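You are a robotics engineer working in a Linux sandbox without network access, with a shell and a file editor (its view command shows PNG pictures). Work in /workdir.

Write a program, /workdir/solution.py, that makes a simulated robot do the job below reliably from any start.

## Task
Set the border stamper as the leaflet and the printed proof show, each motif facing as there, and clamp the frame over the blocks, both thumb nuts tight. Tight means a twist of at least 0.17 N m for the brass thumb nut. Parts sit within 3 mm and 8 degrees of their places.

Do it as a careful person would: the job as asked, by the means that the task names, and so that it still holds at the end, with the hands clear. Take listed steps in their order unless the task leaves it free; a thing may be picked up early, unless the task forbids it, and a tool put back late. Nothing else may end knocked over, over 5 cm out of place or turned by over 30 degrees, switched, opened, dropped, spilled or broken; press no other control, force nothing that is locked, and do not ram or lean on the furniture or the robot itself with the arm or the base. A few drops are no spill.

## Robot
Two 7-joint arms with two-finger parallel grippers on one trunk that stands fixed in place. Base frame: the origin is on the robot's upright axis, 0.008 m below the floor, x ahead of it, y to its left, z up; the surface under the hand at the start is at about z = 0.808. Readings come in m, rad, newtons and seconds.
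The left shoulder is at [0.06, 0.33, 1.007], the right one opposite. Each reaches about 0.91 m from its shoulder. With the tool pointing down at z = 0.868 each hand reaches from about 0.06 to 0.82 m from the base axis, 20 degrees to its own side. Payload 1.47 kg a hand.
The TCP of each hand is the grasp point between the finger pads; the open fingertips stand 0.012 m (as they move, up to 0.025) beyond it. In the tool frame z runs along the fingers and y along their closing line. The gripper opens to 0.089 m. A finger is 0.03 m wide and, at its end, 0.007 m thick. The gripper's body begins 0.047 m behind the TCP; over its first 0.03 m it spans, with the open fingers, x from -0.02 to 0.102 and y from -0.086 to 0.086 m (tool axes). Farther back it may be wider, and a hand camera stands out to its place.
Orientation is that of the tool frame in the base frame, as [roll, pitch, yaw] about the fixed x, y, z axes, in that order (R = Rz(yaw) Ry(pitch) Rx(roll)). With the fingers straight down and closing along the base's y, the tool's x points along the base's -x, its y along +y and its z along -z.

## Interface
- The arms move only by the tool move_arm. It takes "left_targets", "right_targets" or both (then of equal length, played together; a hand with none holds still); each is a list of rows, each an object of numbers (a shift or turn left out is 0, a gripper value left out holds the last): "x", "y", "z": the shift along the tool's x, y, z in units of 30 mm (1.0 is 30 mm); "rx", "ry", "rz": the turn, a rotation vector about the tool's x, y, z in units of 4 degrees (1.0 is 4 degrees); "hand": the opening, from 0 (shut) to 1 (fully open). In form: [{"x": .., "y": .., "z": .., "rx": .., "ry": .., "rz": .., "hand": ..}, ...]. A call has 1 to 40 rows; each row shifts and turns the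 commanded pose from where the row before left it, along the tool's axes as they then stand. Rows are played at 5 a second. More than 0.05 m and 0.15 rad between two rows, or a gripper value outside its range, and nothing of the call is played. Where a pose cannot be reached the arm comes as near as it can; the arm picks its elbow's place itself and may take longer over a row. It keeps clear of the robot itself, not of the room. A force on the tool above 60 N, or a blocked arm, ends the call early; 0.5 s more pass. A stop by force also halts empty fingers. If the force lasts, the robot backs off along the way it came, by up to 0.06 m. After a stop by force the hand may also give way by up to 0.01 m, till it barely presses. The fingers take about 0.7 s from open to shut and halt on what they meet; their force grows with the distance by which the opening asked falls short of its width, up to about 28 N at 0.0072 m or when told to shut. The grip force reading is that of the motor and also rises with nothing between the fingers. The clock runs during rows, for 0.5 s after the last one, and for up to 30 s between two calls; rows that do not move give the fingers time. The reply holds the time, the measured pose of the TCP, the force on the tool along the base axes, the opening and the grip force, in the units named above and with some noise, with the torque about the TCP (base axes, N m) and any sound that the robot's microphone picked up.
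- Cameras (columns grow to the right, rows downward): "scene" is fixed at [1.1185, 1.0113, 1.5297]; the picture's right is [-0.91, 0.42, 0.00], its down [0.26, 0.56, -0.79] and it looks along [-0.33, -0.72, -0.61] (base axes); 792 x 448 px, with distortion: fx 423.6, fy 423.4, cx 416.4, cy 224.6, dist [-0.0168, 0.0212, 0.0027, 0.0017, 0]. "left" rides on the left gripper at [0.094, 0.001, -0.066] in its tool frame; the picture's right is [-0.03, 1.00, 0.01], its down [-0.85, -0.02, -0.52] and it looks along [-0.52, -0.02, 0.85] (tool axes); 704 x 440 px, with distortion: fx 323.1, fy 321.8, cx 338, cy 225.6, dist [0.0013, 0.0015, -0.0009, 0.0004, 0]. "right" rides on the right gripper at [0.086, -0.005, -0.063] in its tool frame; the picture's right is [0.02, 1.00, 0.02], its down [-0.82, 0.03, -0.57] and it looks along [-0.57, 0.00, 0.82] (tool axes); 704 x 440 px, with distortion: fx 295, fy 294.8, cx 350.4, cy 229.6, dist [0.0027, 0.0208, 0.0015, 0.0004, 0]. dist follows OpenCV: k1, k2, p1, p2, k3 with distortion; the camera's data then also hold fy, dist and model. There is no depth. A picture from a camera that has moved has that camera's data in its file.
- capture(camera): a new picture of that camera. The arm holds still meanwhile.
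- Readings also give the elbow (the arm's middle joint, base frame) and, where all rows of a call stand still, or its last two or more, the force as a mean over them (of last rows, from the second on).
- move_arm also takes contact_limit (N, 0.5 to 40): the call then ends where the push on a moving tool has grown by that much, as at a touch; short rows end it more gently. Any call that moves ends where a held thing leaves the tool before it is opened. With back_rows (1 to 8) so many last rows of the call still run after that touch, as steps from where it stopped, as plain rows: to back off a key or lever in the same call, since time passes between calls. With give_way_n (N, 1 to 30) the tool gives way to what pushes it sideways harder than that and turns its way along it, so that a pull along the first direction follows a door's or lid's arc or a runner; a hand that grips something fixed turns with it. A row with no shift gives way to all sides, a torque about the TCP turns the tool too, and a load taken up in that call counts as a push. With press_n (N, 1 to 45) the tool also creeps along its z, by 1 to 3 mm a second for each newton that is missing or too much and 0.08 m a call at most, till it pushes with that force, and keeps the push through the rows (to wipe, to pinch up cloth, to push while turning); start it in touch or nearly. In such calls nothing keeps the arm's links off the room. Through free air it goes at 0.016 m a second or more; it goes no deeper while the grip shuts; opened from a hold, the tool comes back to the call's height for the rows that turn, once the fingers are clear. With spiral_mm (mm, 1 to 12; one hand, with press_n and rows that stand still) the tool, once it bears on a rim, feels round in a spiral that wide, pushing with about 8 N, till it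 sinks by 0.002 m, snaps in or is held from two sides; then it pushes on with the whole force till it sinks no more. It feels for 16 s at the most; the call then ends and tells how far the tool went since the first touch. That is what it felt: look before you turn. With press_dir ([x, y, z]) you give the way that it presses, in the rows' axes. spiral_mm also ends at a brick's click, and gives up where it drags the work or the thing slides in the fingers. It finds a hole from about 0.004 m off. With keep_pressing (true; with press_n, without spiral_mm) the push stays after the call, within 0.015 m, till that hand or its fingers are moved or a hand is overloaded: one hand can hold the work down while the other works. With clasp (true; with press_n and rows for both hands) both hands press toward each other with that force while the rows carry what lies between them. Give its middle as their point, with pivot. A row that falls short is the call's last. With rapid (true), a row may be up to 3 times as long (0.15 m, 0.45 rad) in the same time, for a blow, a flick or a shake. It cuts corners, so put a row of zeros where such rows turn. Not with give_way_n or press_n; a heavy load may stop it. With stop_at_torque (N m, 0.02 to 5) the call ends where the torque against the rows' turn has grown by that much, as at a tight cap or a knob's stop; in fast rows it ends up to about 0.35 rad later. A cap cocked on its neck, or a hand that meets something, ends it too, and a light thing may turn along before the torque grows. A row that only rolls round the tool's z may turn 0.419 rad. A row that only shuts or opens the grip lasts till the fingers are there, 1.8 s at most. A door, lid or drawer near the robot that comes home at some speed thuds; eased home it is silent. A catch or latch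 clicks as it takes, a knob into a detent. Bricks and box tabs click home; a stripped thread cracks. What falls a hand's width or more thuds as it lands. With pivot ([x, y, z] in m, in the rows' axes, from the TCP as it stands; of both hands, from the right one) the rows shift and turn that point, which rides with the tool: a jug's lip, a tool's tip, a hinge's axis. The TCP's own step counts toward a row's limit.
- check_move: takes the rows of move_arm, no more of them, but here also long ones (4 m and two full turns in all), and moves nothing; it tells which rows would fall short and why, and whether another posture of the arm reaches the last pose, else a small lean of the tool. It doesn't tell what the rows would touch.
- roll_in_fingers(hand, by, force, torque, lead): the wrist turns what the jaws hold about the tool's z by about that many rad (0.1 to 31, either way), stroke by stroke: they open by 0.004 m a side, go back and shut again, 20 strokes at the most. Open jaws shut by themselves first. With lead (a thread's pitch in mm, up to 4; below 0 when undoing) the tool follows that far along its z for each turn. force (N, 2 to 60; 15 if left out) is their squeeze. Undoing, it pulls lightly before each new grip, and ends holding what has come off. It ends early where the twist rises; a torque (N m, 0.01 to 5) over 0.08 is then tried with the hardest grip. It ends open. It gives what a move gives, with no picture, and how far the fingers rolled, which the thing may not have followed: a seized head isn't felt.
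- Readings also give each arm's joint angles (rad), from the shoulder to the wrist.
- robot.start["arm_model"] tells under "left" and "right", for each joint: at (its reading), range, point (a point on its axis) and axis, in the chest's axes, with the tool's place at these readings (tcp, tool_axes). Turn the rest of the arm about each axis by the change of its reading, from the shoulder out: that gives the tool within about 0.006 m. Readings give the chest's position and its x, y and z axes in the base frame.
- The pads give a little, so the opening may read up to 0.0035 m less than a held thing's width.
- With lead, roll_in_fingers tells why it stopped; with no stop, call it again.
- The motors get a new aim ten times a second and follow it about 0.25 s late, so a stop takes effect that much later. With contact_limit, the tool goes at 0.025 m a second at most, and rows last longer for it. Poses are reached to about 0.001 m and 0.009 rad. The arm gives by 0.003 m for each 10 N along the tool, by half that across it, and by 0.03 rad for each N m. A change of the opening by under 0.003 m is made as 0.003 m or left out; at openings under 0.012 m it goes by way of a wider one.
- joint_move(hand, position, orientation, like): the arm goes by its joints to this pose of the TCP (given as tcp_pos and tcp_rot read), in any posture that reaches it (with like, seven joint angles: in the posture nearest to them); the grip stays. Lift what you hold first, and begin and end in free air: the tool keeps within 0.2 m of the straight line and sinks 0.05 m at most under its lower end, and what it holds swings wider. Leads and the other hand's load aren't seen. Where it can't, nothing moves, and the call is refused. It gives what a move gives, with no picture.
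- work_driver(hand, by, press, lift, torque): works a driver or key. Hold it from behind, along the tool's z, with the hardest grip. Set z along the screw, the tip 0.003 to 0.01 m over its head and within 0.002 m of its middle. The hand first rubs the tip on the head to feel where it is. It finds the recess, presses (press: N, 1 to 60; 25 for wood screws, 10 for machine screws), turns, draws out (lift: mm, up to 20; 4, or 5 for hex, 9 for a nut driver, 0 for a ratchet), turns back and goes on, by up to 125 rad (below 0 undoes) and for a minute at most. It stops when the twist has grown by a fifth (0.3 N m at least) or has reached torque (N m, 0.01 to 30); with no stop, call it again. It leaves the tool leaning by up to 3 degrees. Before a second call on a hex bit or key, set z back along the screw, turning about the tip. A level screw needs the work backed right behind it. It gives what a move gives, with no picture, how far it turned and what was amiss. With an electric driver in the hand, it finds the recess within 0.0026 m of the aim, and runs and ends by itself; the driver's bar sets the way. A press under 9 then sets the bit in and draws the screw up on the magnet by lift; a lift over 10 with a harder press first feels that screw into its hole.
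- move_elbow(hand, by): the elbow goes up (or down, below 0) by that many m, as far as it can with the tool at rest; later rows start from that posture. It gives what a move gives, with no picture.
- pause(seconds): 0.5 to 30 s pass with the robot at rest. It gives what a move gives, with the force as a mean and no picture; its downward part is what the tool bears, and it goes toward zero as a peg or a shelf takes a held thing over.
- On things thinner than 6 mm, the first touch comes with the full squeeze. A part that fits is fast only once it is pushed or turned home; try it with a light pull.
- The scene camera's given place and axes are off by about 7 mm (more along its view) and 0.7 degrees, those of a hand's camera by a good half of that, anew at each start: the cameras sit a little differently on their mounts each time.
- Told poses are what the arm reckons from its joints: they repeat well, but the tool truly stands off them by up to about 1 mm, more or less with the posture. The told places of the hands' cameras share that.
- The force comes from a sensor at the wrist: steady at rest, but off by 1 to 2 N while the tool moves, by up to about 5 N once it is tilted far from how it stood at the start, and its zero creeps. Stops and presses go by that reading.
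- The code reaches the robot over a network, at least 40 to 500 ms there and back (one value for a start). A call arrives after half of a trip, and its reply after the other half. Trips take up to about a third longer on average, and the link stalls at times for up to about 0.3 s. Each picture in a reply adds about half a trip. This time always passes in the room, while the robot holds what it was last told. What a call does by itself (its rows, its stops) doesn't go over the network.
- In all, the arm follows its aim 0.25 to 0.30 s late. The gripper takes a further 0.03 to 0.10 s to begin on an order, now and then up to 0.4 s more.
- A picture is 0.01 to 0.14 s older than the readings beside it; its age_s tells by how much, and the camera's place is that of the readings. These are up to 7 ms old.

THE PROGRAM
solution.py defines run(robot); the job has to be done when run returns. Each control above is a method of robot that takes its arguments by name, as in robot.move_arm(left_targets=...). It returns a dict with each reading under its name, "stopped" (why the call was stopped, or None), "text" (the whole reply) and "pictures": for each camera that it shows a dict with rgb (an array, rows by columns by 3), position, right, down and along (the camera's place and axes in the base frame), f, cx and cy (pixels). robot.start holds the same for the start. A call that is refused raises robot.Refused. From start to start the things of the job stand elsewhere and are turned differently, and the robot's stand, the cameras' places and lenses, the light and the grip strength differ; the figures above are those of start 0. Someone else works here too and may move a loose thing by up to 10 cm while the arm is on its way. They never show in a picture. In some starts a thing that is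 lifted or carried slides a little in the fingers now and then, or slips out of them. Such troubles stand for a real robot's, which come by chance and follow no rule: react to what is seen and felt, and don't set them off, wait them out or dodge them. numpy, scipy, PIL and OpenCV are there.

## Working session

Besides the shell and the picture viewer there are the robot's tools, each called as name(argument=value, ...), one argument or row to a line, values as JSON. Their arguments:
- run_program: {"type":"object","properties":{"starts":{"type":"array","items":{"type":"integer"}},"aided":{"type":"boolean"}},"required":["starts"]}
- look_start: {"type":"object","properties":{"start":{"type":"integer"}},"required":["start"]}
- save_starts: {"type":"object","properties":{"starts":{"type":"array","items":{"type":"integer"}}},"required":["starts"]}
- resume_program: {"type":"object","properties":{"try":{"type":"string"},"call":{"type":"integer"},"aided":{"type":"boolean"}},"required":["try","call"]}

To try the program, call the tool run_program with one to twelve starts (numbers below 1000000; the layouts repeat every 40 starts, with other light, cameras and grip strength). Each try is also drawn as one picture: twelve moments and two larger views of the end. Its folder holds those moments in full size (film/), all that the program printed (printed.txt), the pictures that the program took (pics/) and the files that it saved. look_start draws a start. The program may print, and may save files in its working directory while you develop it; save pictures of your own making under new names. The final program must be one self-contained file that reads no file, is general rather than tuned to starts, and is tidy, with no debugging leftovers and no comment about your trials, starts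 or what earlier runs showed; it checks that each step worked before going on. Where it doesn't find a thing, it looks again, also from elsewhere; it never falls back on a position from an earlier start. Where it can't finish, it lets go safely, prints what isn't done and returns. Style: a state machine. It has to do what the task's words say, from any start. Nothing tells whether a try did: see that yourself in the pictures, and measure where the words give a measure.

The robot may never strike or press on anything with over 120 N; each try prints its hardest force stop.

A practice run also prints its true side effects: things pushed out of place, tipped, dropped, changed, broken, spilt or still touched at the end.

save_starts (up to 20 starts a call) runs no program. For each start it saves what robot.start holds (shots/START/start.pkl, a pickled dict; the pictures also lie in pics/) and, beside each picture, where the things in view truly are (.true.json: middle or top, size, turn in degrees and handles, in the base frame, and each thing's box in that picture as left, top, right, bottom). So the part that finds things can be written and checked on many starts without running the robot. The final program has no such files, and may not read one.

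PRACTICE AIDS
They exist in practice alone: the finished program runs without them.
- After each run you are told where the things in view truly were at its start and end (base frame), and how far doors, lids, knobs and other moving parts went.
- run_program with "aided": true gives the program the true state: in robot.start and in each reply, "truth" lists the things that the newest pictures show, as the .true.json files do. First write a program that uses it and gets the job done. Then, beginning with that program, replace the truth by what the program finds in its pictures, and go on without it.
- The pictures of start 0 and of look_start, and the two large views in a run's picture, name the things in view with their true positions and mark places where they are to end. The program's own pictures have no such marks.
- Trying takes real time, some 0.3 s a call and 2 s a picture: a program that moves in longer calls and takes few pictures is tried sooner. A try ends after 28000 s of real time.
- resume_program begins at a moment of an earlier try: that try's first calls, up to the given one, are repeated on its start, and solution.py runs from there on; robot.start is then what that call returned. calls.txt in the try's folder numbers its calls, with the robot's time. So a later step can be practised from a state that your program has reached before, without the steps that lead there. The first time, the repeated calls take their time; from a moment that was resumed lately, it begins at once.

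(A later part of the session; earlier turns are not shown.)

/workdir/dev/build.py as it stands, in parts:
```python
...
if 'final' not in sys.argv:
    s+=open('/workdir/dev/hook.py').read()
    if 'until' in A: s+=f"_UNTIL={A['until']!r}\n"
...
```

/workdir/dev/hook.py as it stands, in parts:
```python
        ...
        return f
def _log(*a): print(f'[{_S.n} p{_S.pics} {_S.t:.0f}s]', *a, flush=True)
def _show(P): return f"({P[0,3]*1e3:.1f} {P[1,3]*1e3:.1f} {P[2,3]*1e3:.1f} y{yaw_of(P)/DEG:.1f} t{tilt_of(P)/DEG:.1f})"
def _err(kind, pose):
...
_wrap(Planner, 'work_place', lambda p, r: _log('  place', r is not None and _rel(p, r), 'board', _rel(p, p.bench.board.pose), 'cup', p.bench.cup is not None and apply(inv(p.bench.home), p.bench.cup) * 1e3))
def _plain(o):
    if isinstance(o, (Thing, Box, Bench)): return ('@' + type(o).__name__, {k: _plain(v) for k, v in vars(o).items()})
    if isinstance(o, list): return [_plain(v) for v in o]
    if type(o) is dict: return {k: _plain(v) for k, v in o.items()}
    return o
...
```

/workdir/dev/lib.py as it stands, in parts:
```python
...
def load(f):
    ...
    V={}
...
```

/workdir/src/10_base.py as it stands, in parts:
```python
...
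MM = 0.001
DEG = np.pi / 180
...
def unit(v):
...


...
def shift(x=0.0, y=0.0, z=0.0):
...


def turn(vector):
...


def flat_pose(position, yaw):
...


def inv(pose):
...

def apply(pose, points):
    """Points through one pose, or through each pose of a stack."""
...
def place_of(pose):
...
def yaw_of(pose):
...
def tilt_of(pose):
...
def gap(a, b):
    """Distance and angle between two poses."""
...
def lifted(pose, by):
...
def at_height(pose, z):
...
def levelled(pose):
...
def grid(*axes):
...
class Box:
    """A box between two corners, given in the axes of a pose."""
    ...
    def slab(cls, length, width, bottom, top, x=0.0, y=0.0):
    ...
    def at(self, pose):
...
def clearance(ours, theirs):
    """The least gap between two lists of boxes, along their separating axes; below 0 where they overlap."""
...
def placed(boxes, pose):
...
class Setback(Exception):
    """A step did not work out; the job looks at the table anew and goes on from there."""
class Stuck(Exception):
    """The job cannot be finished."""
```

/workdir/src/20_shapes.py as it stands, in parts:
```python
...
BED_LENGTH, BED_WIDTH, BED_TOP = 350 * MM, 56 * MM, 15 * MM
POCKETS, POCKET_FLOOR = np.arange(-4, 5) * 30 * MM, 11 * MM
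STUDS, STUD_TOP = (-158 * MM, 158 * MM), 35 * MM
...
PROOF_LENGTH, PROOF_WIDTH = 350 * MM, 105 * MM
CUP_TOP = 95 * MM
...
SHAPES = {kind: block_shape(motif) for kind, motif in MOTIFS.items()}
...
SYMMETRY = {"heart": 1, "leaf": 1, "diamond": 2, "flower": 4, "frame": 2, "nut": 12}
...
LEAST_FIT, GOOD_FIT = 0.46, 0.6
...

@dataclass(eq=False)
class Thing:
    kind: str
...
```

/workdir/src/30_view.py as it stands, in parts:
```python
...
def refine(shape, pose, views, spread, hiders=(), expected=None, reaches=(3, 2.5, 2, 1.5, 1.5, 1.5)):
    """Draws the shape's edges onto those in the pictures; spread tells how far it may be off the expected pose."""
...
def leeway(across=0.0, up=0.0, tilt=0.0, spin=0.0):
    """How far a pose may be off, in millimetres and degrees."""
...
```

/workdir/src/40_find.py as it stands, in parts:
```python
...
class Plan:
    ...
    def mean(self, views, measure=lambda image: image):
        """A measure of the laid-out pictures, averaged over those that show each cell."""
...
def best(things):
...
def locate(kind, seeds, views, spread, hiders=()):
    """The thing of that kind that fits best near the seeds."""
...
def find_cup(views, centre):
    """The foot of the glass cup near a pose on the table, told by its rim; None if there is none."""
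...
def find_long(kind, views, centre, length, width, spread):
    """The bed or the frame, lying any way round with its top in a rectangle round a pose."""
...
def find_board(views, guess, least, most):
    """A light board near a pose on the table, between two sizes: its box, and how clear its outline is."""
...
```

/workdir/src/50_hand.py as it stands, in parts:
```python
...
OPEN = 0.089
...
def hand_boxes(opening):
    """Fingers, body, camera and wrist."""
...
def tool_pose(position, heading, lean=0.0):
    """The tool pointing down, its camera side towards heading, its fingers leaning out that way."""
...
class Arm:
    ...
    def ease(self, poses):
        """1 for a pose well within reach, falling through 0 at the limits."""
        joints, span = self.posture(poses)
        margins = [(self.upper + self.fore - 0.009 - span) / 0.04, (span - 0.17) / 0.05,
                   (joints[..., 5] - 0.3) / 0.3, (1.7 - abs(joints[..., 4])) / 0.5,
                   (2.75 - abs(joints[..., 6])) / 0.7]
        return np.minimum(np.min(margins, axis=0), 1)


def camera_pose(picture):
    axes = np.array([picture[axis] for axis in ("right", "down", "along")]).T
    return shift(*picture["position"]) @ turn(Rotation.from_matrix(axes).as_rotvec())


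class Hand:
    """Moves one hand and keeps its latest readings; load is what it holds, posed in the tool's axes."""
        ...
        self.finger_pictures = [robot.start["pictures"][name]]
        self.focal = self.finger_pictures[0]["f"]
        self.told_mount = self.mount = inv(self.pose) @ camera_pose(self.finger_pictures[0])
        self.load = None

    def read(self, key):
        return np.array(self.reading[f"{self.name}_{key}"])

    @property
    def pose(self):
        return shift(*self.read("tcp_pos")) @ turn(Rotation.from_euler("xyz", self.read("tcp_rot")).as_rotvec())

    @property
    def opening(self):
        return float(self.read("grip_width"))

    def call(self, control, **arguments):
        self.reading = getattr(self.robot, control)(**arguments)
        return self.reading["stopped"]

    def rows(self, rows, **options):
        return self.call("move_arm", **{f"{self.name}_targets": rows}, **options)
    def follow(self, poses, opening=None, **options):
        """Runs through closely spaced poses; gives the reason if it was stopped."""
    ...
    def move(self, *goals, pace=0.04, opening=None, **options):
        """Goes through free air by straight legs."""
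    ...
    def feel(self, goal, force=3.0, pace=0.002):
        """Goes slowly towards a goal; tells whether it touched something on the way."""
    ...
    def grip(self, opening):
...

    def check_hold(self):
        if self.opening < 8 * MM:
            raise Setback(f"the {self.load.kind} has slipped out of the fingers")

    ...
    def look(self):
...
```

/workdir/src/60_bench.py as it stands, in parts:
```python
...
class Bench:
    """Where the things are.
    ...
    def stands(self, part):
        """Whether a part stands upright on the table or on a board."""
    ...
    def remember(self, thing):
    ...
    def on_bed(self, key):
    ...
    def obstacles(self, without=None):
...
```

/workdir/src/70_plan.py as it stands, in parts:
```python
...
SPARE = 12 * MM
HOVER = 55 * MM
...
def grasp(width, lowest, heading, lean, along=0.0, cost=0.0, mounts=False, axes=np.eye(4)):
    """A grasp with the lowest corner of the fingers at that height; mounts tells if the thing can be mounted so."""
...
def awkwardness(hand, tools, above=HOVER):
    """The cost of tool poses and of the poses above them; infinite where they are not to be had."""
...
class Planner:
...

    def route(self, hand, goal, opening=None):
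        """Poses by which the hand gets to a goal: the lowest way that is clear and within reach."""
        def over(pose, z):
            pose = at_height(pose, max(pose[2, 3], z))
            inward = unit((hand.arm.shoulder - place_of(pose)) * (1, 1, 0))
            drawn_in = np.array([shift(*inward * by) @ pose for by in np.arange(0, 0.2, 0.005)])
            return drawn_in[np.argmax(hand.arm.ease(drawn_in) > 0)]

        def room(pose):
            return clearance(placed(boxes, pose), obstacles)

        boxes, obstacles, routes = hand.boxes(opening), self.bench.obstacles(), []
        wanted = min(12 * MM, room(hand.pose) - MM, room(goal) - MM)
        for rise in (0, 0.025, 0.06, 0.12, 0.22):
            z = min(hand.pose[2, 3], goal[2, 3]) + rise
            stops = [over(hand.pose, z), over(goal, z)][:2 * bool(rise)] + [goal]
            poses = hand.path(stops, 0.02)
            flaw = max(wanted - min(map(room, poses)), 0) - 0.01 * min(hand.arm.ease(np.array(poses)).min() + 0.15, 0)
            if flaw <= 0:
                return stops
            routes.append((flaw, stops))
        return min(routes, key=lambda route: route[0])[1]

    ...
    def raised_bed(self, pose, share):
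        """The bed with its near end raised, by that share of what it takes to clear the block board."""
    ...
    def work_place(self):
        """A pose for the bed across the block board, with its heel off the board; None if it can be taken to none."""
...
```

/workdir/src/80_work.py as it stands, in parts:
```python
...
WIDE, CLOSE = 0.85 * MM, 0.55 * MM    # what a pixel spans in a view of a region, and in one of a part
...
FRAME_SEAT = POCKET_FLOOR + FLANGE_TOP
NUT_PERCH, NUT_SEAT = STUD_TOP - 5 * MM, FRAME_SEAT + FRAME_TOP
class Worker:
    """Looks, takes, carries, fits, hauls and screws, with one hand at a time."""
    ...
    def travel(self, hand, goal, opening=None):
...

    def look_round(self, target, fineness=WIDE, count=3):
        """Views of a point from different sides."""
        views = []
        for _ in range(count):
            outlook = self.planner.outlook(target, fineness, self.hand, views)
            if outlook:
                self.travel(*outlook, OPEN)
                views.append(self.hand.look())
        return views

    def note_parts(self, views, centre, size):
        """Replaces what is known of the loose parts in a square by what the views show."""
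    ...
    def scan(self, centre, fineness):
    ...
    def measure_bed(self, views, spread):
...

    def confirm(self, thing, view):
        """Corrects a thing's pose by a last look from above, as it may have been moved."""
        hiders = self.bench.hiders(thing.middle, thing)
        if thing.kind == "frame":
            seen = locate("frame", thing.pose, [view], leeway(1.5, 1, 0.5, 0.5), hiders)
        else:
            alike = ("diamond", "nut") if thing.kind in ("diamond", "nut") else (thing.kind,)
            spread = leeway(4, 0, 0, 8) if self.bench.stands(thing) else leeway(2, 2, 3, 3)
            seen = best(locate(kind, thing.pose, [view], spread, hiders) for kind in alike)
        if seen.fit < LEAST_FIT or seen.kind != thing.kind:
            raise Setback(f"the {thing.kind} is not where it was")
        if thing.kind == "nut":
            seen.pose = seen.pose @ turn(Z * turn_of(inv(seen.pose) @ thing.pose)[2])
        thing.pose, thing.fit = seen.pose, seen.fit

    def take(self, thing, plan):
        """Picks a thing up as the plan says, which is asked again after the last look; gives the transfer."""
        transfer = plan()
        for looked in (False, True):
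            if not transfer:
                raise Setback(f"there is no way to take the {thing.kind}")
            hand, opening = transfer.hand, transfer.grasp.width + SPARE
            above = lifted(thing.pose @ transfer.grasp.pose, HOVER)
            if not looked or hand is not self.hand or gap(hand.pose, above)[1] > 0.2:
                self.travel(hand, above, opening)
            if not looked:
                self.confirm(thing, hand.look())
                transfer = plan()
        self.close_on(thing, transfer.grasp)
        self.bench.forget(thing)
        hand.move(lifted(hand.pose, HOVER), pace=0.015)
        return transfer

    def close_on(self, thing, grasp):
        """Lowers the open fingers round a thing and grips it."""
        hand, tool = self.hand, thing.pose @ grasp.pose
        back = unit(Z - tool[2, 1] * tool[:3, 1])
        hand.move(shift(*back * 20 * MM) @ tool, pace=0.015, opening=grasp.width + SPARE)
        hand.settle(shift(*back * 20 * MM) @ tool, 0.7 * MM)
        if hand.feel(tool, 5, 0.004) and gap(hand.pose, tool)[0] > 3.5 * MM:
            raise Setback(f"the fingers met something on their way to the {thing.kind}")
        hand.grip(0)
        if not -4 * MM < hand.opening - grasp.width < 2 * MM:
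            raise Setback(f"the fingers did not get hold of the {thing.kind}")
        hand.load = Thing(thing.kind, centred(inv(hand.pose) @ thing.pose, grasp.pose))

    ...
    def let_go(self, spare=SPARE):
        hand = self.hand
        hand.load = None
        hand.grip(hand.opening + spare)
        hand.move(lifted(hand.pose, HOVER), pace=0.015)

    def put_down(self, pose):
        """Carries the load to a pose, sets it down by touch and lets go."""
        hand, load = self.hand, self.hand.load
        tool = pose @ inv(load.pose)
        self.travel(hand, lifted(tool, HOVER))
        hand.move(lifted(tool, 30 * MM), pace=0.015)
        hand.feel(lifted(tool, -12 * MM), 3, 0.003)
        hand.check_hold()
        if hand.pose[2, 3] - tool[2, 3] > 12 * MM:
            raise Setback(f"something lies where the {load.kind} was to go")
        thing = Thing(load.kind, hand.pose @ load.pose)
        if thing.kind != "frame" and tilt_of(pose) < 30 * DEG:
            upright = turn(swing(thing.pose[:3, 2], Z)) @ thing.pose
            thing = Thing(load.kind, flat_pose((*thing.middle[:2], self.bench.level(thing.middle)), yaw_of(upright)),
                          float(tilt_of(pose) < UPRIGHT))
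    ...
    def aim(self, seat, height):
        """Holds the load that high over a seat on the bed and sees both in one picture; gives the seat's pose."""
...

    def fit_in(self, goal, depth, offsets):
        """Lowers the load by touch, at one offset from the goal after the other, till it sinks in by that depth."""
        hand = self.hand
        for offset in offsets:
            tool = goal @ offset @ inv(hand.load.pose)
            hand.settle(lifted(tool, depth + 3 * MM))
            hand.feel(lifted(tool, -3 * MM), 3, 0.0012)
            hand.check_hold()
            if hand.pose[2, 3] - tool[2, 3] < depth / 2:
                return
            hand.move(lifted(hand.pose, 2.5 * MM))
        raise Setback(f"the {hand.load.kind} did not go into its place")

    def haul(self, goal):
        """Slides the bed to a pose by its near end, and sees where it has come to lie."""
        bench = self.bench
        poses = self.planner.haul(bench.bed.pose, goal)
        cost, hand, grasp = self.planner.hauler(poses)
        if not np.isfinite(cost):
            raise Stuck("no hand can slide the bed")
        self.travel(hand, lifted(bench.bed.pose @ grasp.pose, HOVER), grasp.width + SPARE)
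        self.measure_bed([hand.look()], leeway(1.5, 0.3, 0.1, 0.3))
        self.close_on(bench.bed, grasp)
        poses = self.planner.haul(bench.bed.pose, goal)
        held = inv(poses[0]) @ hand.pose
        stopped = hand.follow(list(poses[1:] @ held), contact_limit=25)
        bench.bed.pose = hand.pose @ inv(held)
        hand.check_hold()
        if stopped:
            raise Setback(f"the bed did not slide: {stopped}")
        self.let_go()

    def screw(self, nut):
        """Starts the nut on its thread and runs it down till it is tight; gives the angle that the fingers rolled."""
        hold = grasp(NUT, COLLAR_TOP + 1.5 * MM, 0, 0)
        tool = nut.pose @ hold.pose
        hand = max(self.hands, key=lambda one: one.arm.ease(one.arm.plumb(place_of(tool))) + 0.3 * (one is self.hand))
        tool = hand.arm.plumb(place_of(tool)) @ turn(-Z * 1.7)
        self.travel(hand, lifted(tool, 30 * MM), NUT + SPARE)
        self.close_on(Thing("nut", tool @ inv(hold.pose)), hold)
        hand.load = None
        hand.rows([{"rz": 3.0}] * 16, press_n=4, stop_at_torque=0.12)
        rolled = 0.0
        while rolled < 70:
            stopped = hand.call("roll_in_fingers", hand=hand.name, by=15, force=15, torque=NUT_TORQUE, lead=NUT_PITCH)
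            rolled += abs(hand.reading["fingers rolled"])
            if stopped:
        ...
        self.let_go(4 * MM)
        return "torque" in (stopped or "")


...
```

View /workdir/runs/013_start0/film.png

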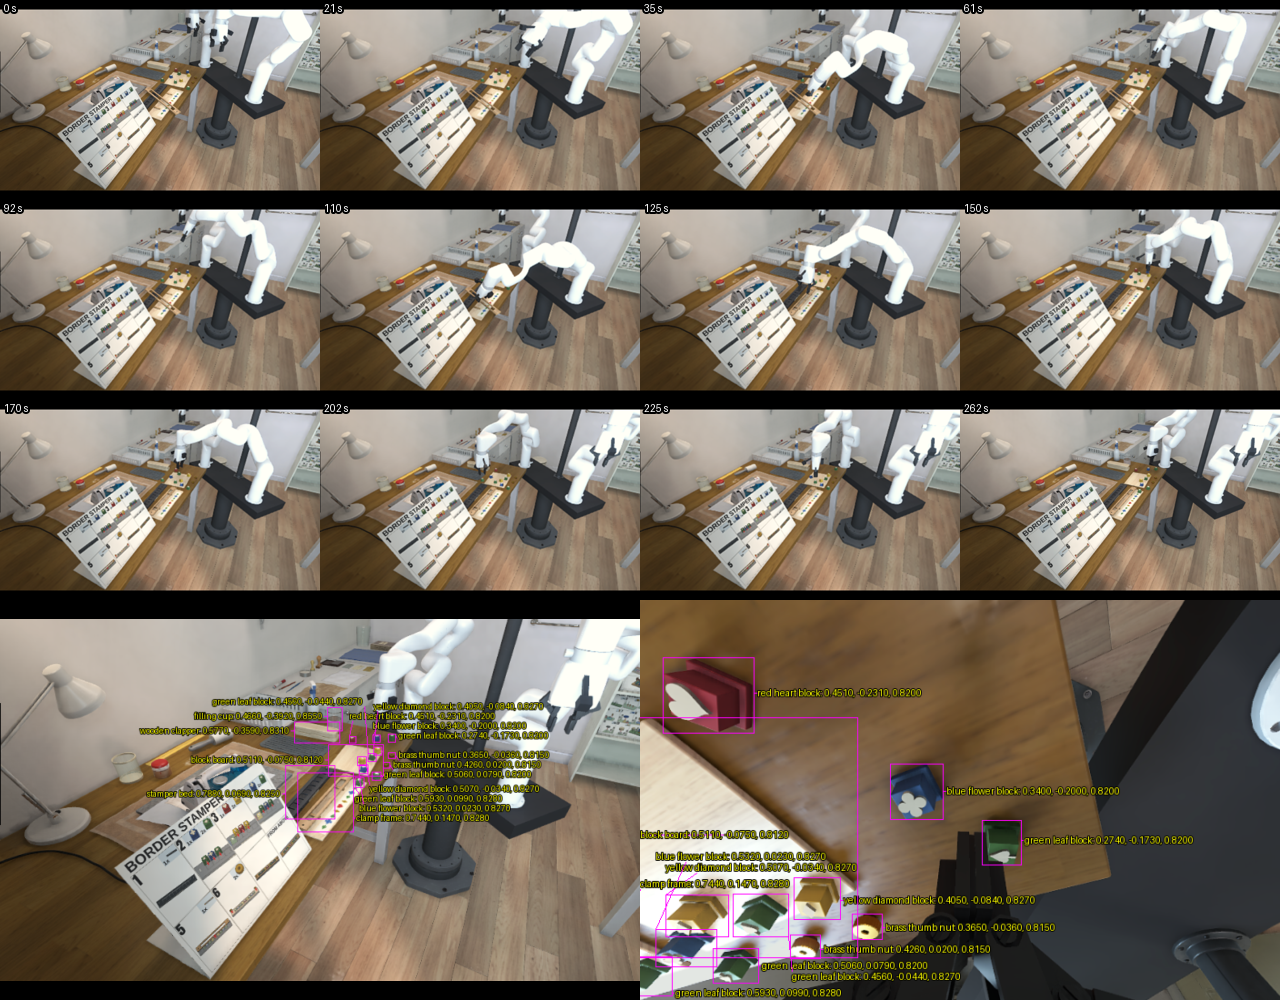

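```bash
cd /workdir && python - <<'E'
p='src/70_plan.py';s=open(p).read()
s=s.replace('''        def over(pose, z):
            pose = at_height(pose, max(pose[2, 3], z))
            inward = unit((hand.arm.shoulder - place_of(pose)) * (1, 1, 0))
            drawn_in = np.array([shift(*inward * by) @ pose for by in np.arange(0, 0.2, 0.005)])
            return drawn_in[np.argmax(hand.arm.ease(drawn_in) > 0)]
''','''        def over(pose, z):
            return hand.arm.drawn_in(at_height(pose, max(pose[2, 3], z)))
''')
s=s.replace('''    def route(self''','''    def unloading(self, hand):
        """A pose in which the hand can put its load down as it holds it; at worst, that right below it."""
        thing = Thing(hand.load.kind, hand.pose @ hand.load.pose)
        options = [(awkwardness(hand, pose @ inv(hand.load.pose)) + cost, pose) for pose, cost in self.rests(thing)]
        for cost, pose in sorted(options, key=lambda option: option[0]):
            boxes = placed(hand_boxes(hand.opening + SPARE), pose @ inv(hand.load.pose))
            if np.isfinite(cost) and clearance(boxes, self.bench.obstacles()) > 0:
                return pose
        return None

    def route(self''').replace("as it holds it; at worst, that right below it.","as it holds it.")
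open(p,'w').write(s)
p='src/50_hand.py';s=open(p).read()
s=s.replace('''        return np.minimum(np.min(margins, axis=0), 1)
''','''        return np.minimum(np.min(margins, axis=0), 1)

    def drawn_in(self, pose):
        """The pose, brought as far towards the shoulder as it takes to be within reach."""
        inward = unit((self.shoulder - place_of(pose)) * (1, 1, 0))
        poses = np.array([shift(*inward * by) @ pose for by in np.arange(0, 0.2, 0.005)])
        return poses[np.argmax(self.ease(poses) > -0.1)]
''')
s=s.replace('''    def check_hold(self):
        if self.opening < 8 * MM:''','''    @property
    def holds(self):
        return self.load is not None and self.opening > 8 * MM

    def check_hold(self):
        if not self.holds:''')
open(p,'w').write(s)
p='src/80_work.py';s=open(p).read()
s=s.replace('''        hand.move(lifted(hand.pose, HOVER), pace=0.015)
        return transfer''','''        self.rise()
        return transfer''')
s=s.replace('''        hand.grip(hand.opening + spare)
        hand.move(lifted(hand.pose, HOVER), pace=0.015)
''','''        hand.grip(hand.opening + spare)
        self.rise()

    def free_hand(self, at_once=False):
        """Sets down what the hand may hold, at a free place or at once where it is, and gets clear of it."""
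        hand = self.hand
        hand.call("pause", seconds=1)
        if hand.holds and hand.load.kind != "bed" and not at_once:
            pose = self.planner.unloading(hand)
            if pose is not None:
                self.rise()
                self.put_down(pose)
                return
        if hand.holds:
            hand.feel(at_height(hand.pose, self.bench.home[2, 3]), 10 if hand.load.kind == "bed" else 3, 0.003)
        self.let_go()
''')
s=s.replace('''    def look_round(self''','''    def rise(self):
        """Goes straight up, clear of the things on the table."""
        hand = self.hand
        by = np.clip(self.bench.home[2, 3] + 0.11 - hand.pose[2, 3], 0, HOVER)
        hand.move(lifted(hand.pose, by / 2), hand.arm.drawn_in(lifted(hand.pose, by)), pace=0.015)

    def look_round(self''')
s=s.replace('''    def confirm(self''','''    def find_again(self, kind, near):
        """The bed or the frame, wherever it has come to lie round a point."""
        for x, y in ((0, 0), (0.12, -0.05), (-0.12, -0.05)):
            centre = flat_pose((*near[:2], self.bench.home[2, 3]), yaw_of(self.bench.home)) @ shift(x, y)
            views = self.look_round(place_of(centre))
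            for top in (24 * MM, 8 * MM, 45 * MM)[:3 * bool(views)]:
                thing = find_long(kind, views, lifted(centre, top), 0.6, 0.55, leeway(4, 5, 2, 1))
                if thing.fit > LEAST_FIT:
                    return thing
        raise Setback(f"the {kind} is not in sight")

    def confirm(self''')
s=s.replace('''        held = inv(poses[0]) @ hand.pose
        stopped = hand.follow(list(poses[1:] @ held), contact_limit=25)
        bench.bed.pose = hand.pose @ inv(held)
''','''        stopped = hand.follow(list(poses[1:] @ inv(hand.load.pose)), contact_limit=25)
        bench.bed.pose = hand.pose @ hand.load.pose
''')
open(p,'w').write(s)
E
cat > src/90_job.py <<'E'
# ---------------------------------------------------------------- the job

class State(enum.Enum):
    """Each state is run by the method of Job with its name in small letters, which gives the next state."""
    FIND_BED = enum.auto()
    SURVEY = enum.auto()
    STOW_FRAME = enum.auto()
    READ_PROOF = enum.auto()
    COUNT_PARTS = enum.auto()
    CLEAR_LANE = enum.auto()
    CHECK_LANE = enum.auto()
    PULL_BED = enum.auto()
    SET_BLOCK = enum.auto()
    CHECK_BLOCKS = enum.auto()
    PUT_FRAME = enum.auto()
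    PUT_NUT = enum.auto()
    TIGHTEN_NUT = enum.auto()
    RETURN_BED = enum.auto()
    RECOVER = enum.auto()
    WITHDRAW = enum.auto()
    END = enum.auto()


class Job:
    """The state machine.

    The bed's far stud lies out of reach or hard by the leaflet, and the bed is too heavy to carry. So it is slid
    across the block board for the work, and slid back at the end. What is mounted on it is kept in bench.mounted:
    blocks under the number of their pocket, the frame under its name, nuts under the place of their stud.
    """
    MOST_SETBACKS, MOST_STEPS = 30, 250
    LOOKOUTS = ((0.58, 0.3, 0), (0.42, 0.5, 0), (0.55, 0.05, -0.3))
    SEARCH_GRID = ((0.24, -0.15), (0.42, -0.16), (0.45, 0.02), (0.26, 0.03), (0.56, -0.1), (0.08, -0.14),
                   (0.08, 0.06), (0.36, 0.13))

    def __init__(self, robot):
        self.robot = robot
        self.hands = [Hand(robot, "left"), Hand(robot, "right")]
        self.bench = self.worker = self.planner = None
        self.row, self.work_place, self.pulled, self.tight = [], None, False, set()
        self.interrupted, self.setbacks = None, 0

    def run(self):
        state = State.FIND_BED
        for steps in itertools.count():
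            if state is State.END:
                break
            state = self.step(state if steps < self.MOST_STEPS else State.WITHDRAW)
        undone = [what for _, what in self.undone()]
        print("Not done: " + "; ".join(undone) + "." if undone else "The stamper is set and clamped.")

    def step(self, state):
        try:
            return getattr(self, state.name.lower())()
        except (Setback, Stuck, self.robot.Refused) as trouble:
            print(f"{state.name}: {trouble}")
            self.setbacks += 1
            if state is State.WITHDRAW:
                return State.END
            if isinstance(trouble, Stuck) or self.setbacks > self.MOST_SETBACKS:
                return State.WITHDRAW
            if state in (State.FIND_BED, State.SURVEY):
                return state
            if state is not State.RECOVER:
                self.interrupted = state
            return State.RECOVER

    def undone(self):
        """What is left to do, in its order: the state that begins on it, and a description."""
        mounted = self.bench.mounted if self.bench else {}
        empty = sum(pocket not in mounted for pocket in range(len(POCKETS)))
        steps = [(not self.row, State.READ_PROOF, "the proof is not read"),
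                 (empty, State.SET_BLOCK if self.pulled else State.CLEAR_LANE, f"{empty} blocks are not set"),
                 ("frame" not in mounted, State.CHECK_BLOCKS, "the frame is not on"),
                 (len(self.tight) < 2, State.PUT_NUT, f"{2 - len(self.tight)} of the nuts are not tight"),
                 (self.pulled, State.RETURN_BED, "the stamper is not back in its place")]
        return [(state, what) for left, state, what in steps if left]

    # ---- finding everything

    def find_bed(self):
        left, right = self.hands
        right.move(tool_pose((0.4, -0.33, 1.18), yaw_of(right.pose)), right.rest)
        left.move(tool_pose((0.4, 0.33, 1.18), yaw_of(left.pose)))
        for x, y, heading in self.LOOKOUTS:
            left.move(tool_pose((x, y, 1.2), heading, 0.7), opening=OPEN)
            bed = find_long("bed", [left.look()], shift(x + 0.07, y, 0.8 + BED_TOP), 0.8, 1.0, leeway(5, 6, 0, 1))
            if bed.fit > LEAST_FIT:
                bed.pose = bed.pose @ turn(Z * np.pi * (place_of(bed.pose) @ bed.pose[:3, 1] < 0))
                self.bench = Bench(bed)
                self.worker = Worker(self.hands, self.bench)
                self.planner = self.worker.planner
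                return State.SURVEY
        raise Stuck("the bed is not in sight")

    def survey(self):
        bench, worker = self.bench, self.worker
        views = worker.look_round(place_of(bench.at(0, -0.07)))
        bench.frame = find_long("frame", views, bench.at(0, -0.08, 24 * MM), 0.6, 0.55, leeway(4, 5, 2, 1))
        if bench.frame.fit < LEAST_FIT:
            bench.frame = worker.find_again("frame", place_of(bench.at(0.1, -0.1)))
        worker.measure_bed(views, leeway(4, 5, 0, 1))
        bench.home = levelled(bench.bed.pose)
        size = np.array([PROOF_LENGTH, PROOF_WIDTH])
        bench.proof, proof_contrast = find_board(views, bench.at(0, -0.12), size - 3 * MM, size + 3 * MM)
        views = [view for x in (0.29, 0.47) for view in worker.look_round(place_of(bench.at(x, -0.07)))]
        bench.board, contrast = find_board(views, bench.at(0.33, -0.07), (0.18, 0.14), (0.28, 0.23))
        if min(contrast, proof_contrast) < 0.25:
            raise Setback("one of the boards is not in sight")
        worker.note_parts(views, place_of(bench.at(0.38, -0.07)), 0.5)
        bench.cup = find_cup(worker.look_round(place_of(bench.at(0.56, 0.06, CUP_TOP)), count=1), bench.at(0.56, 0.06))
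        return State.STOW_FRAME

    def stow_frame(self):
        """The frame goes onto its rests, where it covers neither bed nor proof."""
        frame, worker = self.bench.frame, self.worker
        rests = self.planner.rests(frame)
        if not any(np.less(gap(frame.pose, pose), (12 * MM, 4 * DEG)).all() for pose, _ in rests):
            worker.put_down(worker.take(frame, lambda: self.planner.transfer(frame, rests, worker.hand)).pose)
        return State.COUNT_PARTS if self.row else State.READ_PROOF

    def read_proof(self):
        proof = self.bench.proof
        for x, count in ((0, 2), (0.04, 3), (-0.04, 3)):
            row = read_proof(self.worker.look_round(apply(proof.pose, (x, -0.02, 0)), count=count), proof)
            if len(row) == len(POCKETS):
                self.row = row
                return State.COUNT_PARTS
        raise Setback("the proof cannot be read")

    def count_parts(self):
        """Looks at doubtful parts from near, then all over the table, till every part is known."""
        bench = self.bench
        needed = collections.Counter([kind for kind, _ in self.row] + ["nut", "nut"])

        def known():
            return collections.Counter(part.kind for part in [*bench.loose, *bench.mounted.values()])

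        looks = [(part.middle, CLOSE) for part in sorted(bench.loose, key=lambda part: part.fit)
                 if known()[part.kind] > needed[part.kind]]
        for spot, fineness in looks + [(place_of(bench.at(x, y)), WIDE) for x, y in self.SEARCH_GRID]:
            if needed - known():
                self.worker.scan(spot, fineness)
        return self.undone()[0][0]

    # ---- bringing the bed within reach

    def lane(self):
        """The way that the bed has yet to go, and the parts that lie in it."""
        if self.work_place is None:
            self.work_place = self.planner.work_place()
        if self.work_place is None:
            raise Stuck("the bed cannot be brought within reach")
        lane = self.planner.lane(self.planner.haul(self.bench.bed.pose, self.work_place))
        return lane, [part for part in self.bench.loose if clearance(part.boxes, lane) < 0]

    def clear_lane(self):
        lane, parts = self.lane()
        if not parts:
            return State.CHECK_LANE
        self.worker.put_aside(parts, lane)
        return State.CLEAR_LANE

    def check_lane(self):
        self.worker.scan(apply(self.work_place, 0.04 * X), WIDE)
        return State.CLEAR_LANE if self.lane()[1] else State.PULL_BED

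    def pull_bed(self):
        self.worker.haul(self.work_place)
        self.pulled = True
        return State.SET_BLOCK

    # ---- the leaflet's steps

    def set_block(self):
        bench, worker = self.bench, self.worker
        pocket = next((k for k in range(len(POCKETS)) if k not in bench.mounted), None)
        if pocket is None:
            return State.CHECK_BLOCKS
        kind, quarters = self.row[pocket]
        seat = worker.fetch(kind, flat_pose((POCKETS[pocket], 0, POCKET_FLOOR), quarters * np.pi / 2))
        if seat is not None:
            worker.fit_in(worker.aim(seat, 35 * MM), BED_TOP - POCKET_FLOOR, 1.3 * MM)
            worker.leave_mounted(pocket, seat)
        return State.SET_BLOCK

    def check_blocks(self):
        self.worker.inspect(range(len(POCKETS)))
        return State.PUT_FRAME

    def put_frame(self):
        worker = self.worker
        seat = worker.fetch("frame", shift(z=FRAME_SEAT))
        if seat is None:
            return State.PUT_FRAME
        worker.fit_in(worker.aim(seat, 28 * MM), STUD_TOP - FRAME_SEAT, 0.8 * MM)
        worker.leave_mounted("frame", seat)
        worker.inspect(["frame"])
        return State.PUT_NUT

    def put_nut(self):
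        worker = self.worker
        stud = next(x for x in STUDS if x not in self.tight)
        if stud not in self.bench.mounted:
            seat = worker.fetch("nut", shift(stud, 0, NUT_PERCH))
            if seat is None:
                return State.PUT_NUT
            worker.fit_in(worker.aim(seat, 18 * MM), STUD_TOP - NUT_PERCH, 1.0 * MM)
            worker.leave_mounted(stud, seat)
        return State.TIGHTEN_NUT

    def tighten_nut(self):
        stud = next(x for x in STUDS if x not in self.tight)
        self.worker.screw(stud)
        self.worker.inspect([stud])
        self.tight.add(stud)
        return State.PUT_NUT if len(self.tight) < len(STUDS) else State.RETURN_BED

    def return_bed(self):
        self.worker.haul(self.bench.home)
        self.pulled = False
        return State.WITHDRAW

    # ---- trouble, and the end

    def recover(self):
        """Frees the hand and finds out anew how things lie round it."""
        bench, worker = self.bench, self.worker
        spot = np.r_[place_of(worker.hand.pose)[:2], bench.home[2, 3]]
        worker.free_hand()
        worker.refind_bed()
        if self.interrupted in (State.STOW_FRAME, State.READ_PROOF, State.PUT_FRAME):
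            bench.frame = None
            bench.mounted.pop("frame", None)
            bench.frame = worker.find_again("frame", spot)
            return State.STOW_FRAME
        worker.scan(spot, WIDE)
        return State.COUNT_PARTS

    def withdraw(self):
        if self.worker:
            self.worker.free_hand(at_once=True)
            self.worker.travel(self.worker.hand, self.worker.hand.rest)
        return State.END


def run(robot):
    Job(robot).run()
E
python - <<'E'
p='/workdir/src/80_work.py';s=open(p).read()
s=s.replace('''    def confirm(self''','''    def refind_bed(self):
        """Measures the bed anew, and searches for it if it is not near where it was."""
        bench = self.bench
        try:
            self.measure_bed(self.look_round(bench.bed.middle), leeway(4, 2, 0.7, 1))
        except Setback:
            bed = self.find_again("bed", bench.bed.middle)
            bed.pose = bed.pose @ turn(Z * np.pi * (bed.pose[:3, 0] @ bench.home[:3, 0] < 0))
            bench.bed = bed
        flat = self.planner.raised_bed(levelled(bench.bed.pose), 0)
        if np.less(gap(bench.bed.pose, flat), (2 * MM, DEG)).all():
            bench.bed.pose = flat

    def inspect(self, keys):
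        """Checks from several sides that mounted parts sit in their places; those that do not count as loose again."""
        bench = self.bench
        parts = {key: bench.on_bed(key) for key in keys}
        small = len(parts) == 1 and "frame" not in parts
        views = self.look_round(np.mean([part.middle for part in parts.values()], 0), CLOSE if small else 0.75 * MM)
        mounted = {key: bench.on_bed(key).boxes for key in bench.mounted}
        bed = refine(SHAPES["bed"], bench.bed.pose, views, leeway(2, 1, 0.2, 0.5), sum(mounted.values(), []))
        amiss = []
        for key, part in parts.items():
            hiders = placed(SHAPES["bed"].boxes, bed) + [box for other in mounted if other != key for box in mounted[other]]
            seat = bed @ bench.mounted[key].pose
            spread = leeway(1, 3, 1, 0.3) if key == "frame" else leeway(1.5, 1.5, 3, 3)
            seen = locate(part.kind, seat, views, spread, hiders)
            if not sits(seen, seat):
                amiss.append(part.kind)
                del bench.mounted[key]
                bench.remember(seen)
        if amiss:
            raise Setback(f"not in place: {', '.join(amiss)}")

    def confirm(self''')
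s=s.replace('''    def close_on(self''','''    def take_one(self, things, plan):
        """Picks up that one of the things for which the plan is best."""
        def effort(thing):
            transfer = plan(thing)
            return transfer.cost + 2 * (not transfer.final) if transfer else np.inf

        thing = min(things, key=effort)
        if thing.kind != "frame" and (thing.fit < GOOD_FIT or not self.bench.stands(thing)):
            self.scan(thing.middle, CLOSE)
            there = [part for part in self.bench.loose
                     if part.kind == thing.kind and np.linalg.norm(part.middle - thing.middle) < 22 * MM]
            if not there:
                raise Setback(f"the {thing.kind} is not where it was")
            thing = there[0]
        return self.take(thing, lambda: plan(thing))

    def put_aside(self, parts, shunned):
        """Moves one of the parts to a free spot outside the shunned boxes."""
        def plan(part):
            return self.planner.transfer(part, self.planner.rests(part, shunned), self.hand, shunned=shunned)

        self.put_down(self.take_one(parts, plan).pose)

    def fetch(self, kind, seat):
        """Takes a part for a seat on the bed and gives the seat as the part will take it.

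        It gives None if it had to move a part first, to clear the bed or for a better grasp.
        """
        bench = self.bench
        over_bed = [Box.slab(BED_LENGTH, BED_WIDTH - 10 * MM, BED_TOP, 0.1).at(bench.bed.pose)]
        strays = [part for part in bench.loose if clearance(part.boxes, over_bed) < 0]
        if strays:
            self.put_aside(strays, over_bed)
            return None
        things = [thing for thing in [*bench.loose, bench.frame] if thing and thing.kind == kind]
        if not things:
            raise Setback(f"a {kind} is missing")
        goals = [(bench.bed.pose @ pose, 0) for pose in like_poses(kind, seat)]
        transfer = self.take_one(things, lambda thing: self.planner.transfer(thing, goals, self.hand, mounting=True))
        if transfer.final:
            return inv(bench.bed.pose) @ transfer.pose
        self.put_down(transfer.pose)
        return None

    def close_on(self''')
s=s.replace('''    def fit_in(self, goal, depth, offsets):
        """Lowers the load by touch, at one offset from the goal after the other, till it sinks in by that depth."""
        hand = self.hand
        for offset in offsets:
            tool = goal @ offset @ inv(hand.load.pose)''','''    def fit_in(self, goal, depth, step):
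        """Lowers the load by touch, at the goal and then at steps round it, till it sinks in by that depth."""
        hand = self.hand
        for offset in sorted(grid(*[np.arange(-2, 3) * step] * 2), key=np.linalg.norm)[:21]:
            tool = goal @ shift(*offset) @ inv(hand.load.pose)''')
s=s.replace("< depth / 2:","< 2.2 * MM:")
s=s.replace('''    def haul(self, goal):''','''    def leave_mounted(self, key, seat):
        self.bench.mounted[key] = Thing(self.hand.load.kind, seat)
        self.let_go()

    def haul(self, goal):''')
s=s.replace('''            raise Setback(f"the bed did not slide: {stopped}")
        self.let_go()
''','''            raise Setback(f"the bed did not slide: {stopped}")
        self.let_go()
        self.refind_bed()
        if not np.less(gap(bench.bed.pose, poses[-1]), (12 * MM, 3 * DEG)).all():
            raise Setback("the bed has not come to lie where it should")
''')
s=s.replace('''    def screw(self, nut):
        """Starts the nut on its thread and runs it down till it is tight; gives the angle that the fingers rolled."""
''','''    def screw(self, stud):
        """Starts the nut on its thread and runs it down till it is tight."""
        nut = self.bench.on_bed(stud)
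''')
s=s.replace('''        return "torque" in (stopped or "")
''','''        self.bench.mounted[stud].pose[2, 3] = NUT_SEAT
        if "torque" not in (stopped or ""):
            del self.bench.mounted[stud]
            raise Setback("the nut has not come tight")
''')
s+='''def sits(part, seat):
    """Whether a part, as seen, is in a seat."""
    off = apply(inv(seat), part.middle) - SHAPES[part.kind].middle
    turned = tilt_of(part.pose) if part.kind == "nut" else min(gap(part.pose, pose)[1] for pose in like_poses(part.kind, seat))
    return part.fit > 0.35 and abs(off).max() < 2.4 * MM and turned < (2 if part.kind == "frame" else 6.5) * DEG


'''
open(p,'w').write(s)
p='/workdir/src/20_shapes.py';s=open(p).read()
s=s.replace('''@dataclass(eq=False)
class Thing''','''def like_poses(kind, pose):
    """The poses in which a thing of that kind looks the same."""
    return [pose @ turn(Z * 2 * np.pi * k / SYMMETRY[kind]) for k in range(SYMMETRY[kind])]


@dataclass(eq=False)
class Thing''')
open(p,'w').write(s)
p='/workdir/dev/hook.py';s=open(p).read()
s=s.replace("def _plain(o):","""_sits = sits
def sits(part, seat):
    r = _sits(part, seat); _log('  sits', r, part.kind, _show(inv(seat) @ part.pose), f'{part.fit:.2f}', _err(part.kind, part.pose)); return r
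def _plain(o):""")
s=s.replace("def _log(*a): print(f'[{_S.n} p{_S.pics} {_S.t:.0f}s]', *a, flush=True)","""_print = print
def _log(*a):
    with open('log.txt', 'a') as f: _print(f'[{_S.n} p{_S.pics} {_S.t:.0f}s]', *a, file=f)
def print(*a): _log('!!', *a); _print(f'[{_S.n}]', str(a[0])[:110])""")
open(p,'w').write(s)
E
python dev/build.py until=PUT_FRAME
```

```text
1956 lines
```

run_program(
  starts=[0],
  aided=true,
)

```text
start 0: the program ran to its end; ended at 775 s after 452 calls; force stops 0; side effects: none; picture: runs/014_start0/film.png
truly, at the start (base frame, m): stamper bed middle [0.788, 0.069, 0.825], turned -140.0 degrees; green leaf block middle [0.638, -0.117, 0.82], turned 174.0 degrees; blue flower block middle [0.554, -0.125, 0.827], turned 99.0 degrees; green leaf block middle [0.506, 0.079, 0.82], turned 117.0 degrees; yellow diamond block middle [0.507, -0.034, 0.827], turned 9.0 degrees; red heart block middle [0.451, -0.231, 0.82], turned -102.0 degrees; yellow diamond block middle [0.405, -0.084, 0.827], turned -169.0 degrees; green leaf block middle [0.559, -0.034, 0.827], turned 150.0 degrees; blue flower block middle [0.373, -0.157, 0.82], turned -22.0 degrees; green leaf block middle [0.466, -0.144, 0.827], turned -76.0 degrees; clamp frame middle [0.758, 0.141, 0.825], turned -75.0 degrees; brass thumb nut middle [0.426, 0.02, 0.815], turned 149.0 degrees; brass thumb nut middle [0.365, -0.036, 0.815], turned -151.0 degrees; block board middle [0.511, -0.075, 0.812], turned -137.0 degrees; filling cup middle [0.466, -0.392, 0.855], turned 70.0 degrees; trigger middle [0.524, -0.5, 0.957], turned to -0.0 degrees (shut 0.0, open 17.0)
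truly, at the end (base frame, m): stamper bed middle [0.519, -0.1, 0.831], turned -155.0 degrees; green leaf block middle [0.465, -0.125, 0.835], turned 25.0 degrees; blue flower block middle [0.6, -0.061, 0.835], turned 115.0 degrees; green leaf block middle [0.573, -0.074, 0.835], turned -155.0 degrees; yellow diamond block middle [0.547, -0.087, 0.835], turned 25.0 degrees; red heart block middle [0.519, -0.1, 0.835], turned -154.0 degrees; yellow diamond block middle [0.492, -0.113, 0.835], turned -154.0 degrees; green leaf block middle [0.41, -0.152, 0.835], turned -155.0 degrees; blue flower block middle [0.438, -0.138, 0.835], turned -155.0 degrees; green leaf block middle [0.628, -0.049, 0.835], turned 26.0 degrees; clamp frame middle [0.743, 0.147, 0.828], turned 38.0 degrees; brass thumb nut middle [0.426, 0.02, 0.815], turned 149.0 degrees; brass thumb nut middle [0.365, -0.036, 0.815], turned -151.0 degrees; block board middle [0.511, -0.075, 0.812], turned -137.0 degrees; proof board middle [0.73, 0.168, 0.816], turned -142.0 degrees; trigger middle [0.524, -0.5, 0.957], turned to -0.0 degrees (shut 0.0, open 17.0)
truly, parts that move: trigger turns from 0 (shut) to 17 (open) degrees: -0 at the start, -0 to -0 on the way, -0 at the end; filler flap turns from 0 (shut) to 125 (open) degrees: 0 at the start, 0 to 0 on the way, 0 at the end; spray button slides from 0 (shut) to 5 (open) mm: -0 at the start, -0 to -0 on the way, -0 at the end
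[452] Not done: the frame is not on; 2 of the nuts are not tight; the stamper is not back in its place.
```

```bash
cd /workdir && wc -l src/*; sed -n '/CHECK_LANE/,$p' runs/014_start0/log.txt | grep -v "feel False\|held\|confirm\|SET_BLOCK" | cut -c1-150
```

```text
  162 src/10_base.py
  164 src/20_shapes.py
  176 src/30_view.py
  223 src/40_find.py
  223 src/50_hand.py
   93 src/60_bench.py
  254 src/70_plan.py
  330 src/80_work.py
  248 src/90_job.py
 1873 total
[117 p19 264s] CHECK_LANE cpu 48
[126 p22 277s]   parts nut(306.8 -198.0 -0.0 y-45.6 t0.0)0.84 nut(390.2 -195.6 0.0 y94.0 t0.0)0.85 leaf(326.6 -132.2 8.0 y179.7 t0.0)0.75 heart(450.4 
[126 p22 277s] PULL_BED cpu 56
[130 p23 296s]   bed (-2.4 1.7 -1.3 y-0.3 t0.3) 0.64 err[ 1.5  0.5 -1. ] y0.2 t0
[146 p26 340s]   bed (313.8 -44.9 6.0 y-15.0 t1.9) 0.77 err[-0.3  0.1  0.3] y-0.5 t0
[156 p28 359s]   load (-0.2 -0.1 33.9 y90.1 t179.9) 1.00 err[ 1.1 -1.1 -1. ] y-0.4 t2
[156 p28 359s]   aim (-0.5 1.1 -0.3 y-0.3 t0.2) err[ 0.7 -0.7  0. ] y-0.7 t0
[158 p28 363s]     feel True [-0.5 -0.   6.6] [-0.2 -0.3  0.7]
[164 p28 370s]     feel True [0.6 0.3 6. ] [0.6 0.5 0. ]
[170 p28 377s]     feel True [-0.2  0.3  3.4] [-0.8  0.9 -0.2]
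[183 p30 396s]   load (-2.2 -0.0 34.1 y-0.0 t179.8) 1.00 err[-1.1 -0.5 -0.3] y-0.2 t2
[183 p30 396s]   aim (-0.1 0.7 0.1 y0.0 t0.1) err[ 0.1 -0.5  0.4] y-0.4 t0
[186 p30 400s]     feel True [ 0.3 -0.1  7.4] [-0.7  0.1  0.3]
[189 p30 406s]     feel True [-0.1 -0.4  2.4] [-0.3 -0.3  0.8]
[201 p32 424s]   load (-0.3 -0.1 33.7 y179.9 t179.8) 1.00 err[-1.  -0.7 -0.1] y0.5 t2
[201 p32 424s]   aim (-0.4 0.5 -0.2 y0.1 t0.1) err[ 0.3 -0.3  0.1] y0.6 t0
[206 p32 431s]     feel True [-0.3 -0.3  7.2] [-0.3 -0.2  0.5]
[212 p32 438s]     feel True [0.4 0.7 8.6] [-0.3  0.1  0.5]
[218 p32 444s]     feel True [-0.2 -0.6  7.4] [-0.3 -0.3  0.2]
[221 p32 448s]     feel True [0.  0.1 7.9] [-0.7 -0.2  0. ]
[226 p32 455s]     feel True [ 0.2 -0.1  2.5] [-0.2  0.   0.7]
[238 p34 470s]   load (-0.7 -0.1 33.8 y180.0 t179.8) 1.00 err[-0.9 -0.7  0.2] y0.2 t2
[238 p34 470s]   aim (-0.5 0.5 -0.1 y0.0 t0.1) err[ 0.4 -0.1  0.2] y0.5 t0
[243 p34 477s]     feel True [-0.  -0.   7.3] [-0.3 -0.2  0.6]
[246 p34 480s]     feel True [0.3 0.1 8.2] [-0.3  0.1  1. ]
[249 p34 484s]     feel True [-0.4 -0.4  7.3] [-0.2 -0.1  0.5]
[252 p34 488s]     feel True [0.  0.  7.5] [-0.5  0.   0.1]
[258 p34 495s]     feel True [0.4 0.4 6.6] [-0.4  0.3  0.5]
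[264 p34 502s]     feel True [0.7 0.6 8.4] [-0.3  0.2  0.6]
[267 p34 505s]     feel True [0.7 0.2 8.2] [-0.3  0.3  1. ]
[271 p34 510s]     feel True [-0.5 -0.5  7. ] [-0.2 -0.4  0.5]
[274 p34 515s]     feel True [-0.1  0.6  2.3] [-0.5  0.8  0.6]
[286 p36 532s]   load (-1.2 -0.0 33.6 y-180.0 t179.7) 1.00 err[-0.4 -1.1 -0.8] y-0.4 t2
[286 p36 532s]   aim (-0.5 0.5 -0.1 y0.0 t0.1) err[ 0.4 -0.2  0.3] y0.6 t0
[290 p36 537s]     feel True [0.1 0.1 7.6] [-0.6 -0.1  0.4]
[296 p36 544s]     feel True [0.2 0.1 8.2] [0.  0.1 1.1]
[301 p36 550s]     feel True [0.5 0.3 7.5] [ 0.  -0.6  0.3]
[305 p36 555s]     feel True [ 0.  -0.   7.2] [0. 0. 0.]
[311 p36 563s]     feel True [ 0.4 -0.1  2.3] [-0.1 -0.1  0.8]
[323 p38 578s]   load (-0.8 -0.1 33.7 y-0.0 t179.5) 1.00 err[-0.4 -0.2 -0.2] y-0.4 t2
[323 p38 578s]   aim (-0.5 0.4 -0.0 y0.1 t0.0) err[ 0.4 -0.   0.3] y0.6 t0
[328 p38 585s]     feel True [-0.4 -0.3  6.6] [-0.2 -0.3  0.4]
[334 p38 593s]     feel True [ 0.1 -0.4  2.1] [ 0.1 -0.2  1.1]
[351 p40 628s]   load (-4.0 0.0 35.6 y-0.0 t179.5) 1.00 err[-2.8 -1.4 -1.4] y-0.2 t2
[351 p40 628s]   aim (0.4 0.2 -0.3 y0.2 t0.0) err[-0.5 -0.3  0. ] y0.7 t0
[353 p40 632s]     feel True [ 0.4 -0.5  6.8] [-0.6 -0.5  0.3]
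[371 p42 661s]   load (-4.1 0.1 34.4 y90.0 t179.4) 1.00 err[ 1.8  1.3 -1.1] y0.3 t2
[371 p42 661s]   aim (0.1 -0.1 -0.2 y0.1 t0.0) err[-0.4  0.2  0.1] y0.6 t0
[376 p42 667s]     feel True [0.1 0.3 7.6] [ 0.1 -0.9  0.5]
[379 p42 671s]     feel True [-0.2 -0.3  7.4] [-0.2 -1.   0.6]
[384 p42 677s]     feel True [0.5 0.3 6.1] [ 1.1 -0.9  0.3]
[390 p42 684s]     feel True [-0.4 -0.3  7.7] [ 0.2 -0.7  0.5]
[393 p42 688s]     feel True [ 0.  -0.4  7.4] [ 0.1 -1.   0.5]
[399 p42 695s]     feel True [0.5 0.4 5.4] [ 0.4 -0.8  0.2]
[405 p42 702s]     feel True [-0.2 -1.1  7.4] [ 0.  -1.   0.9]
[411 p42 710s]     feel True [ 0.6 -0.6  6.1] [ 1.1 -1.   0.8]
[414 p42 714s]     feel True [ 0.2 -0.2  7.8] [ 0.1 -1.   0.9]
[420 p42 720s]     feel True [0.8 0.  6.8] [ 0.9 -0.5  0.3]
[426 p42 729s]     feel True [ 0.3 -0.1  1.4] [ 0.1 -1.1  1.1]
[439 p44 755s]   load (-3.1 -0.3 35.6 y-0.0 t179.1) 1.00 err[ 1.8  0.6 -0.7] y0.5 t2
[439 p44 755s]   aim (-1.6 0.2 -0.1 y-0.0 t0.0) err[1.2 0.6 0.2] y0.5 t0
[443 p44 762s] CHECK_BLOCKS cpu 67
[452 p47 774s]   sits True leaf (0.1 -0.2 0.0 y0.4 t1.6) 0.73 err[-1.8  0.9  0.3] y-0.0 t0
[452 p47 774s]   sits True flower (0.3 0.3 -0.1 y90.4 t2.8) 0.70 err[-1.   0.2  0.3] y1.0 t0
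[452 p47 774s]   sits True leaf (-0.9 0.2 0.2 y0.3 t1.1) 0.72 err[-0.5  0.5  0.7] y1.0 t0
[452 p47 774s]   sits True diamond (-0.8 -0.0 -0.2 y-0.1 t2.4) 0.81 err[-1.5  0.3  0.4] y0.5 t0
[452 p47 774s]   sits True heart (-1.3 -1.8 -0.4 y1.0 t5.7) 0.76 err[-0.7  1.5  0.2] y0.6 t0
[452 p47 774s]   sits True diamond (0.4 0.4 -0.3 y0.2 t2.1) 0.81 err[-1.1  0.6  0.5] y-0.2 t0
[452 p47 774s]   sits True leaf (-0.9 0.6 -0.4 y0.3 t4.8) 0.73 err[-1.5 -0.2  0.4] y0.7 t0
[452 p47 774s]   sits True flower (0.7 -0.7 -0.3 y179.9 t2.2) 0.71 err[-1.   0.1  0.7] y0.5 t0
[452 p47 774s]   sits True leaf (0.3 -0.6 -0.8 y-0.2 t1.9) 0.73 err[-1.   0.6  0.3] y0.4 t0
[452 p47 774s] PUT_FRAME cpu 74
[452 p47 774s] !! Not done: the frame is not on; 2 of the nuts are not tight; the stamper is not back in its place.
[452 p47 774s] end cpu 74
```

```bash
cd /workdir && ls runs/014_start0/pics | sed -n '1,8p;80,90p' | tr '\n' ' '; cat runs/014_start0/pics/$(ls runs/014_start0/pics | grep json | tail -1); ls runs/014_start0
```

```text
000_left.json 000_left.png 000_right.json 000_right.png 000_scene.json 000_scene.png 009_left.json 009_left.png 356_right.png 363_right.json 363_right.png 381_left.json 381_left.png 393_left.json 393_left.png 404_left.json 404_left.png 413_left.json 413_left.png {"position": [0.5706, -0.0157, 1.0491], "right": [-0.5913, -0.6895, 0.4183], "down": [-0.7404, 0.6697, 0.0573], "along": [-0.3196, -0.2758, -0.9065], "f": 323.1, "cx": 338.0, "cy": 225.6, "fy": 321.8, "dist": [0.0013, 0.0015, -0.0009, 0.0004, 0], "model": "radial", "age_s": 0.038}calls.txt
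film
film.png
log.txt
pics
printed.txt
snap.pkl
solution.py
```

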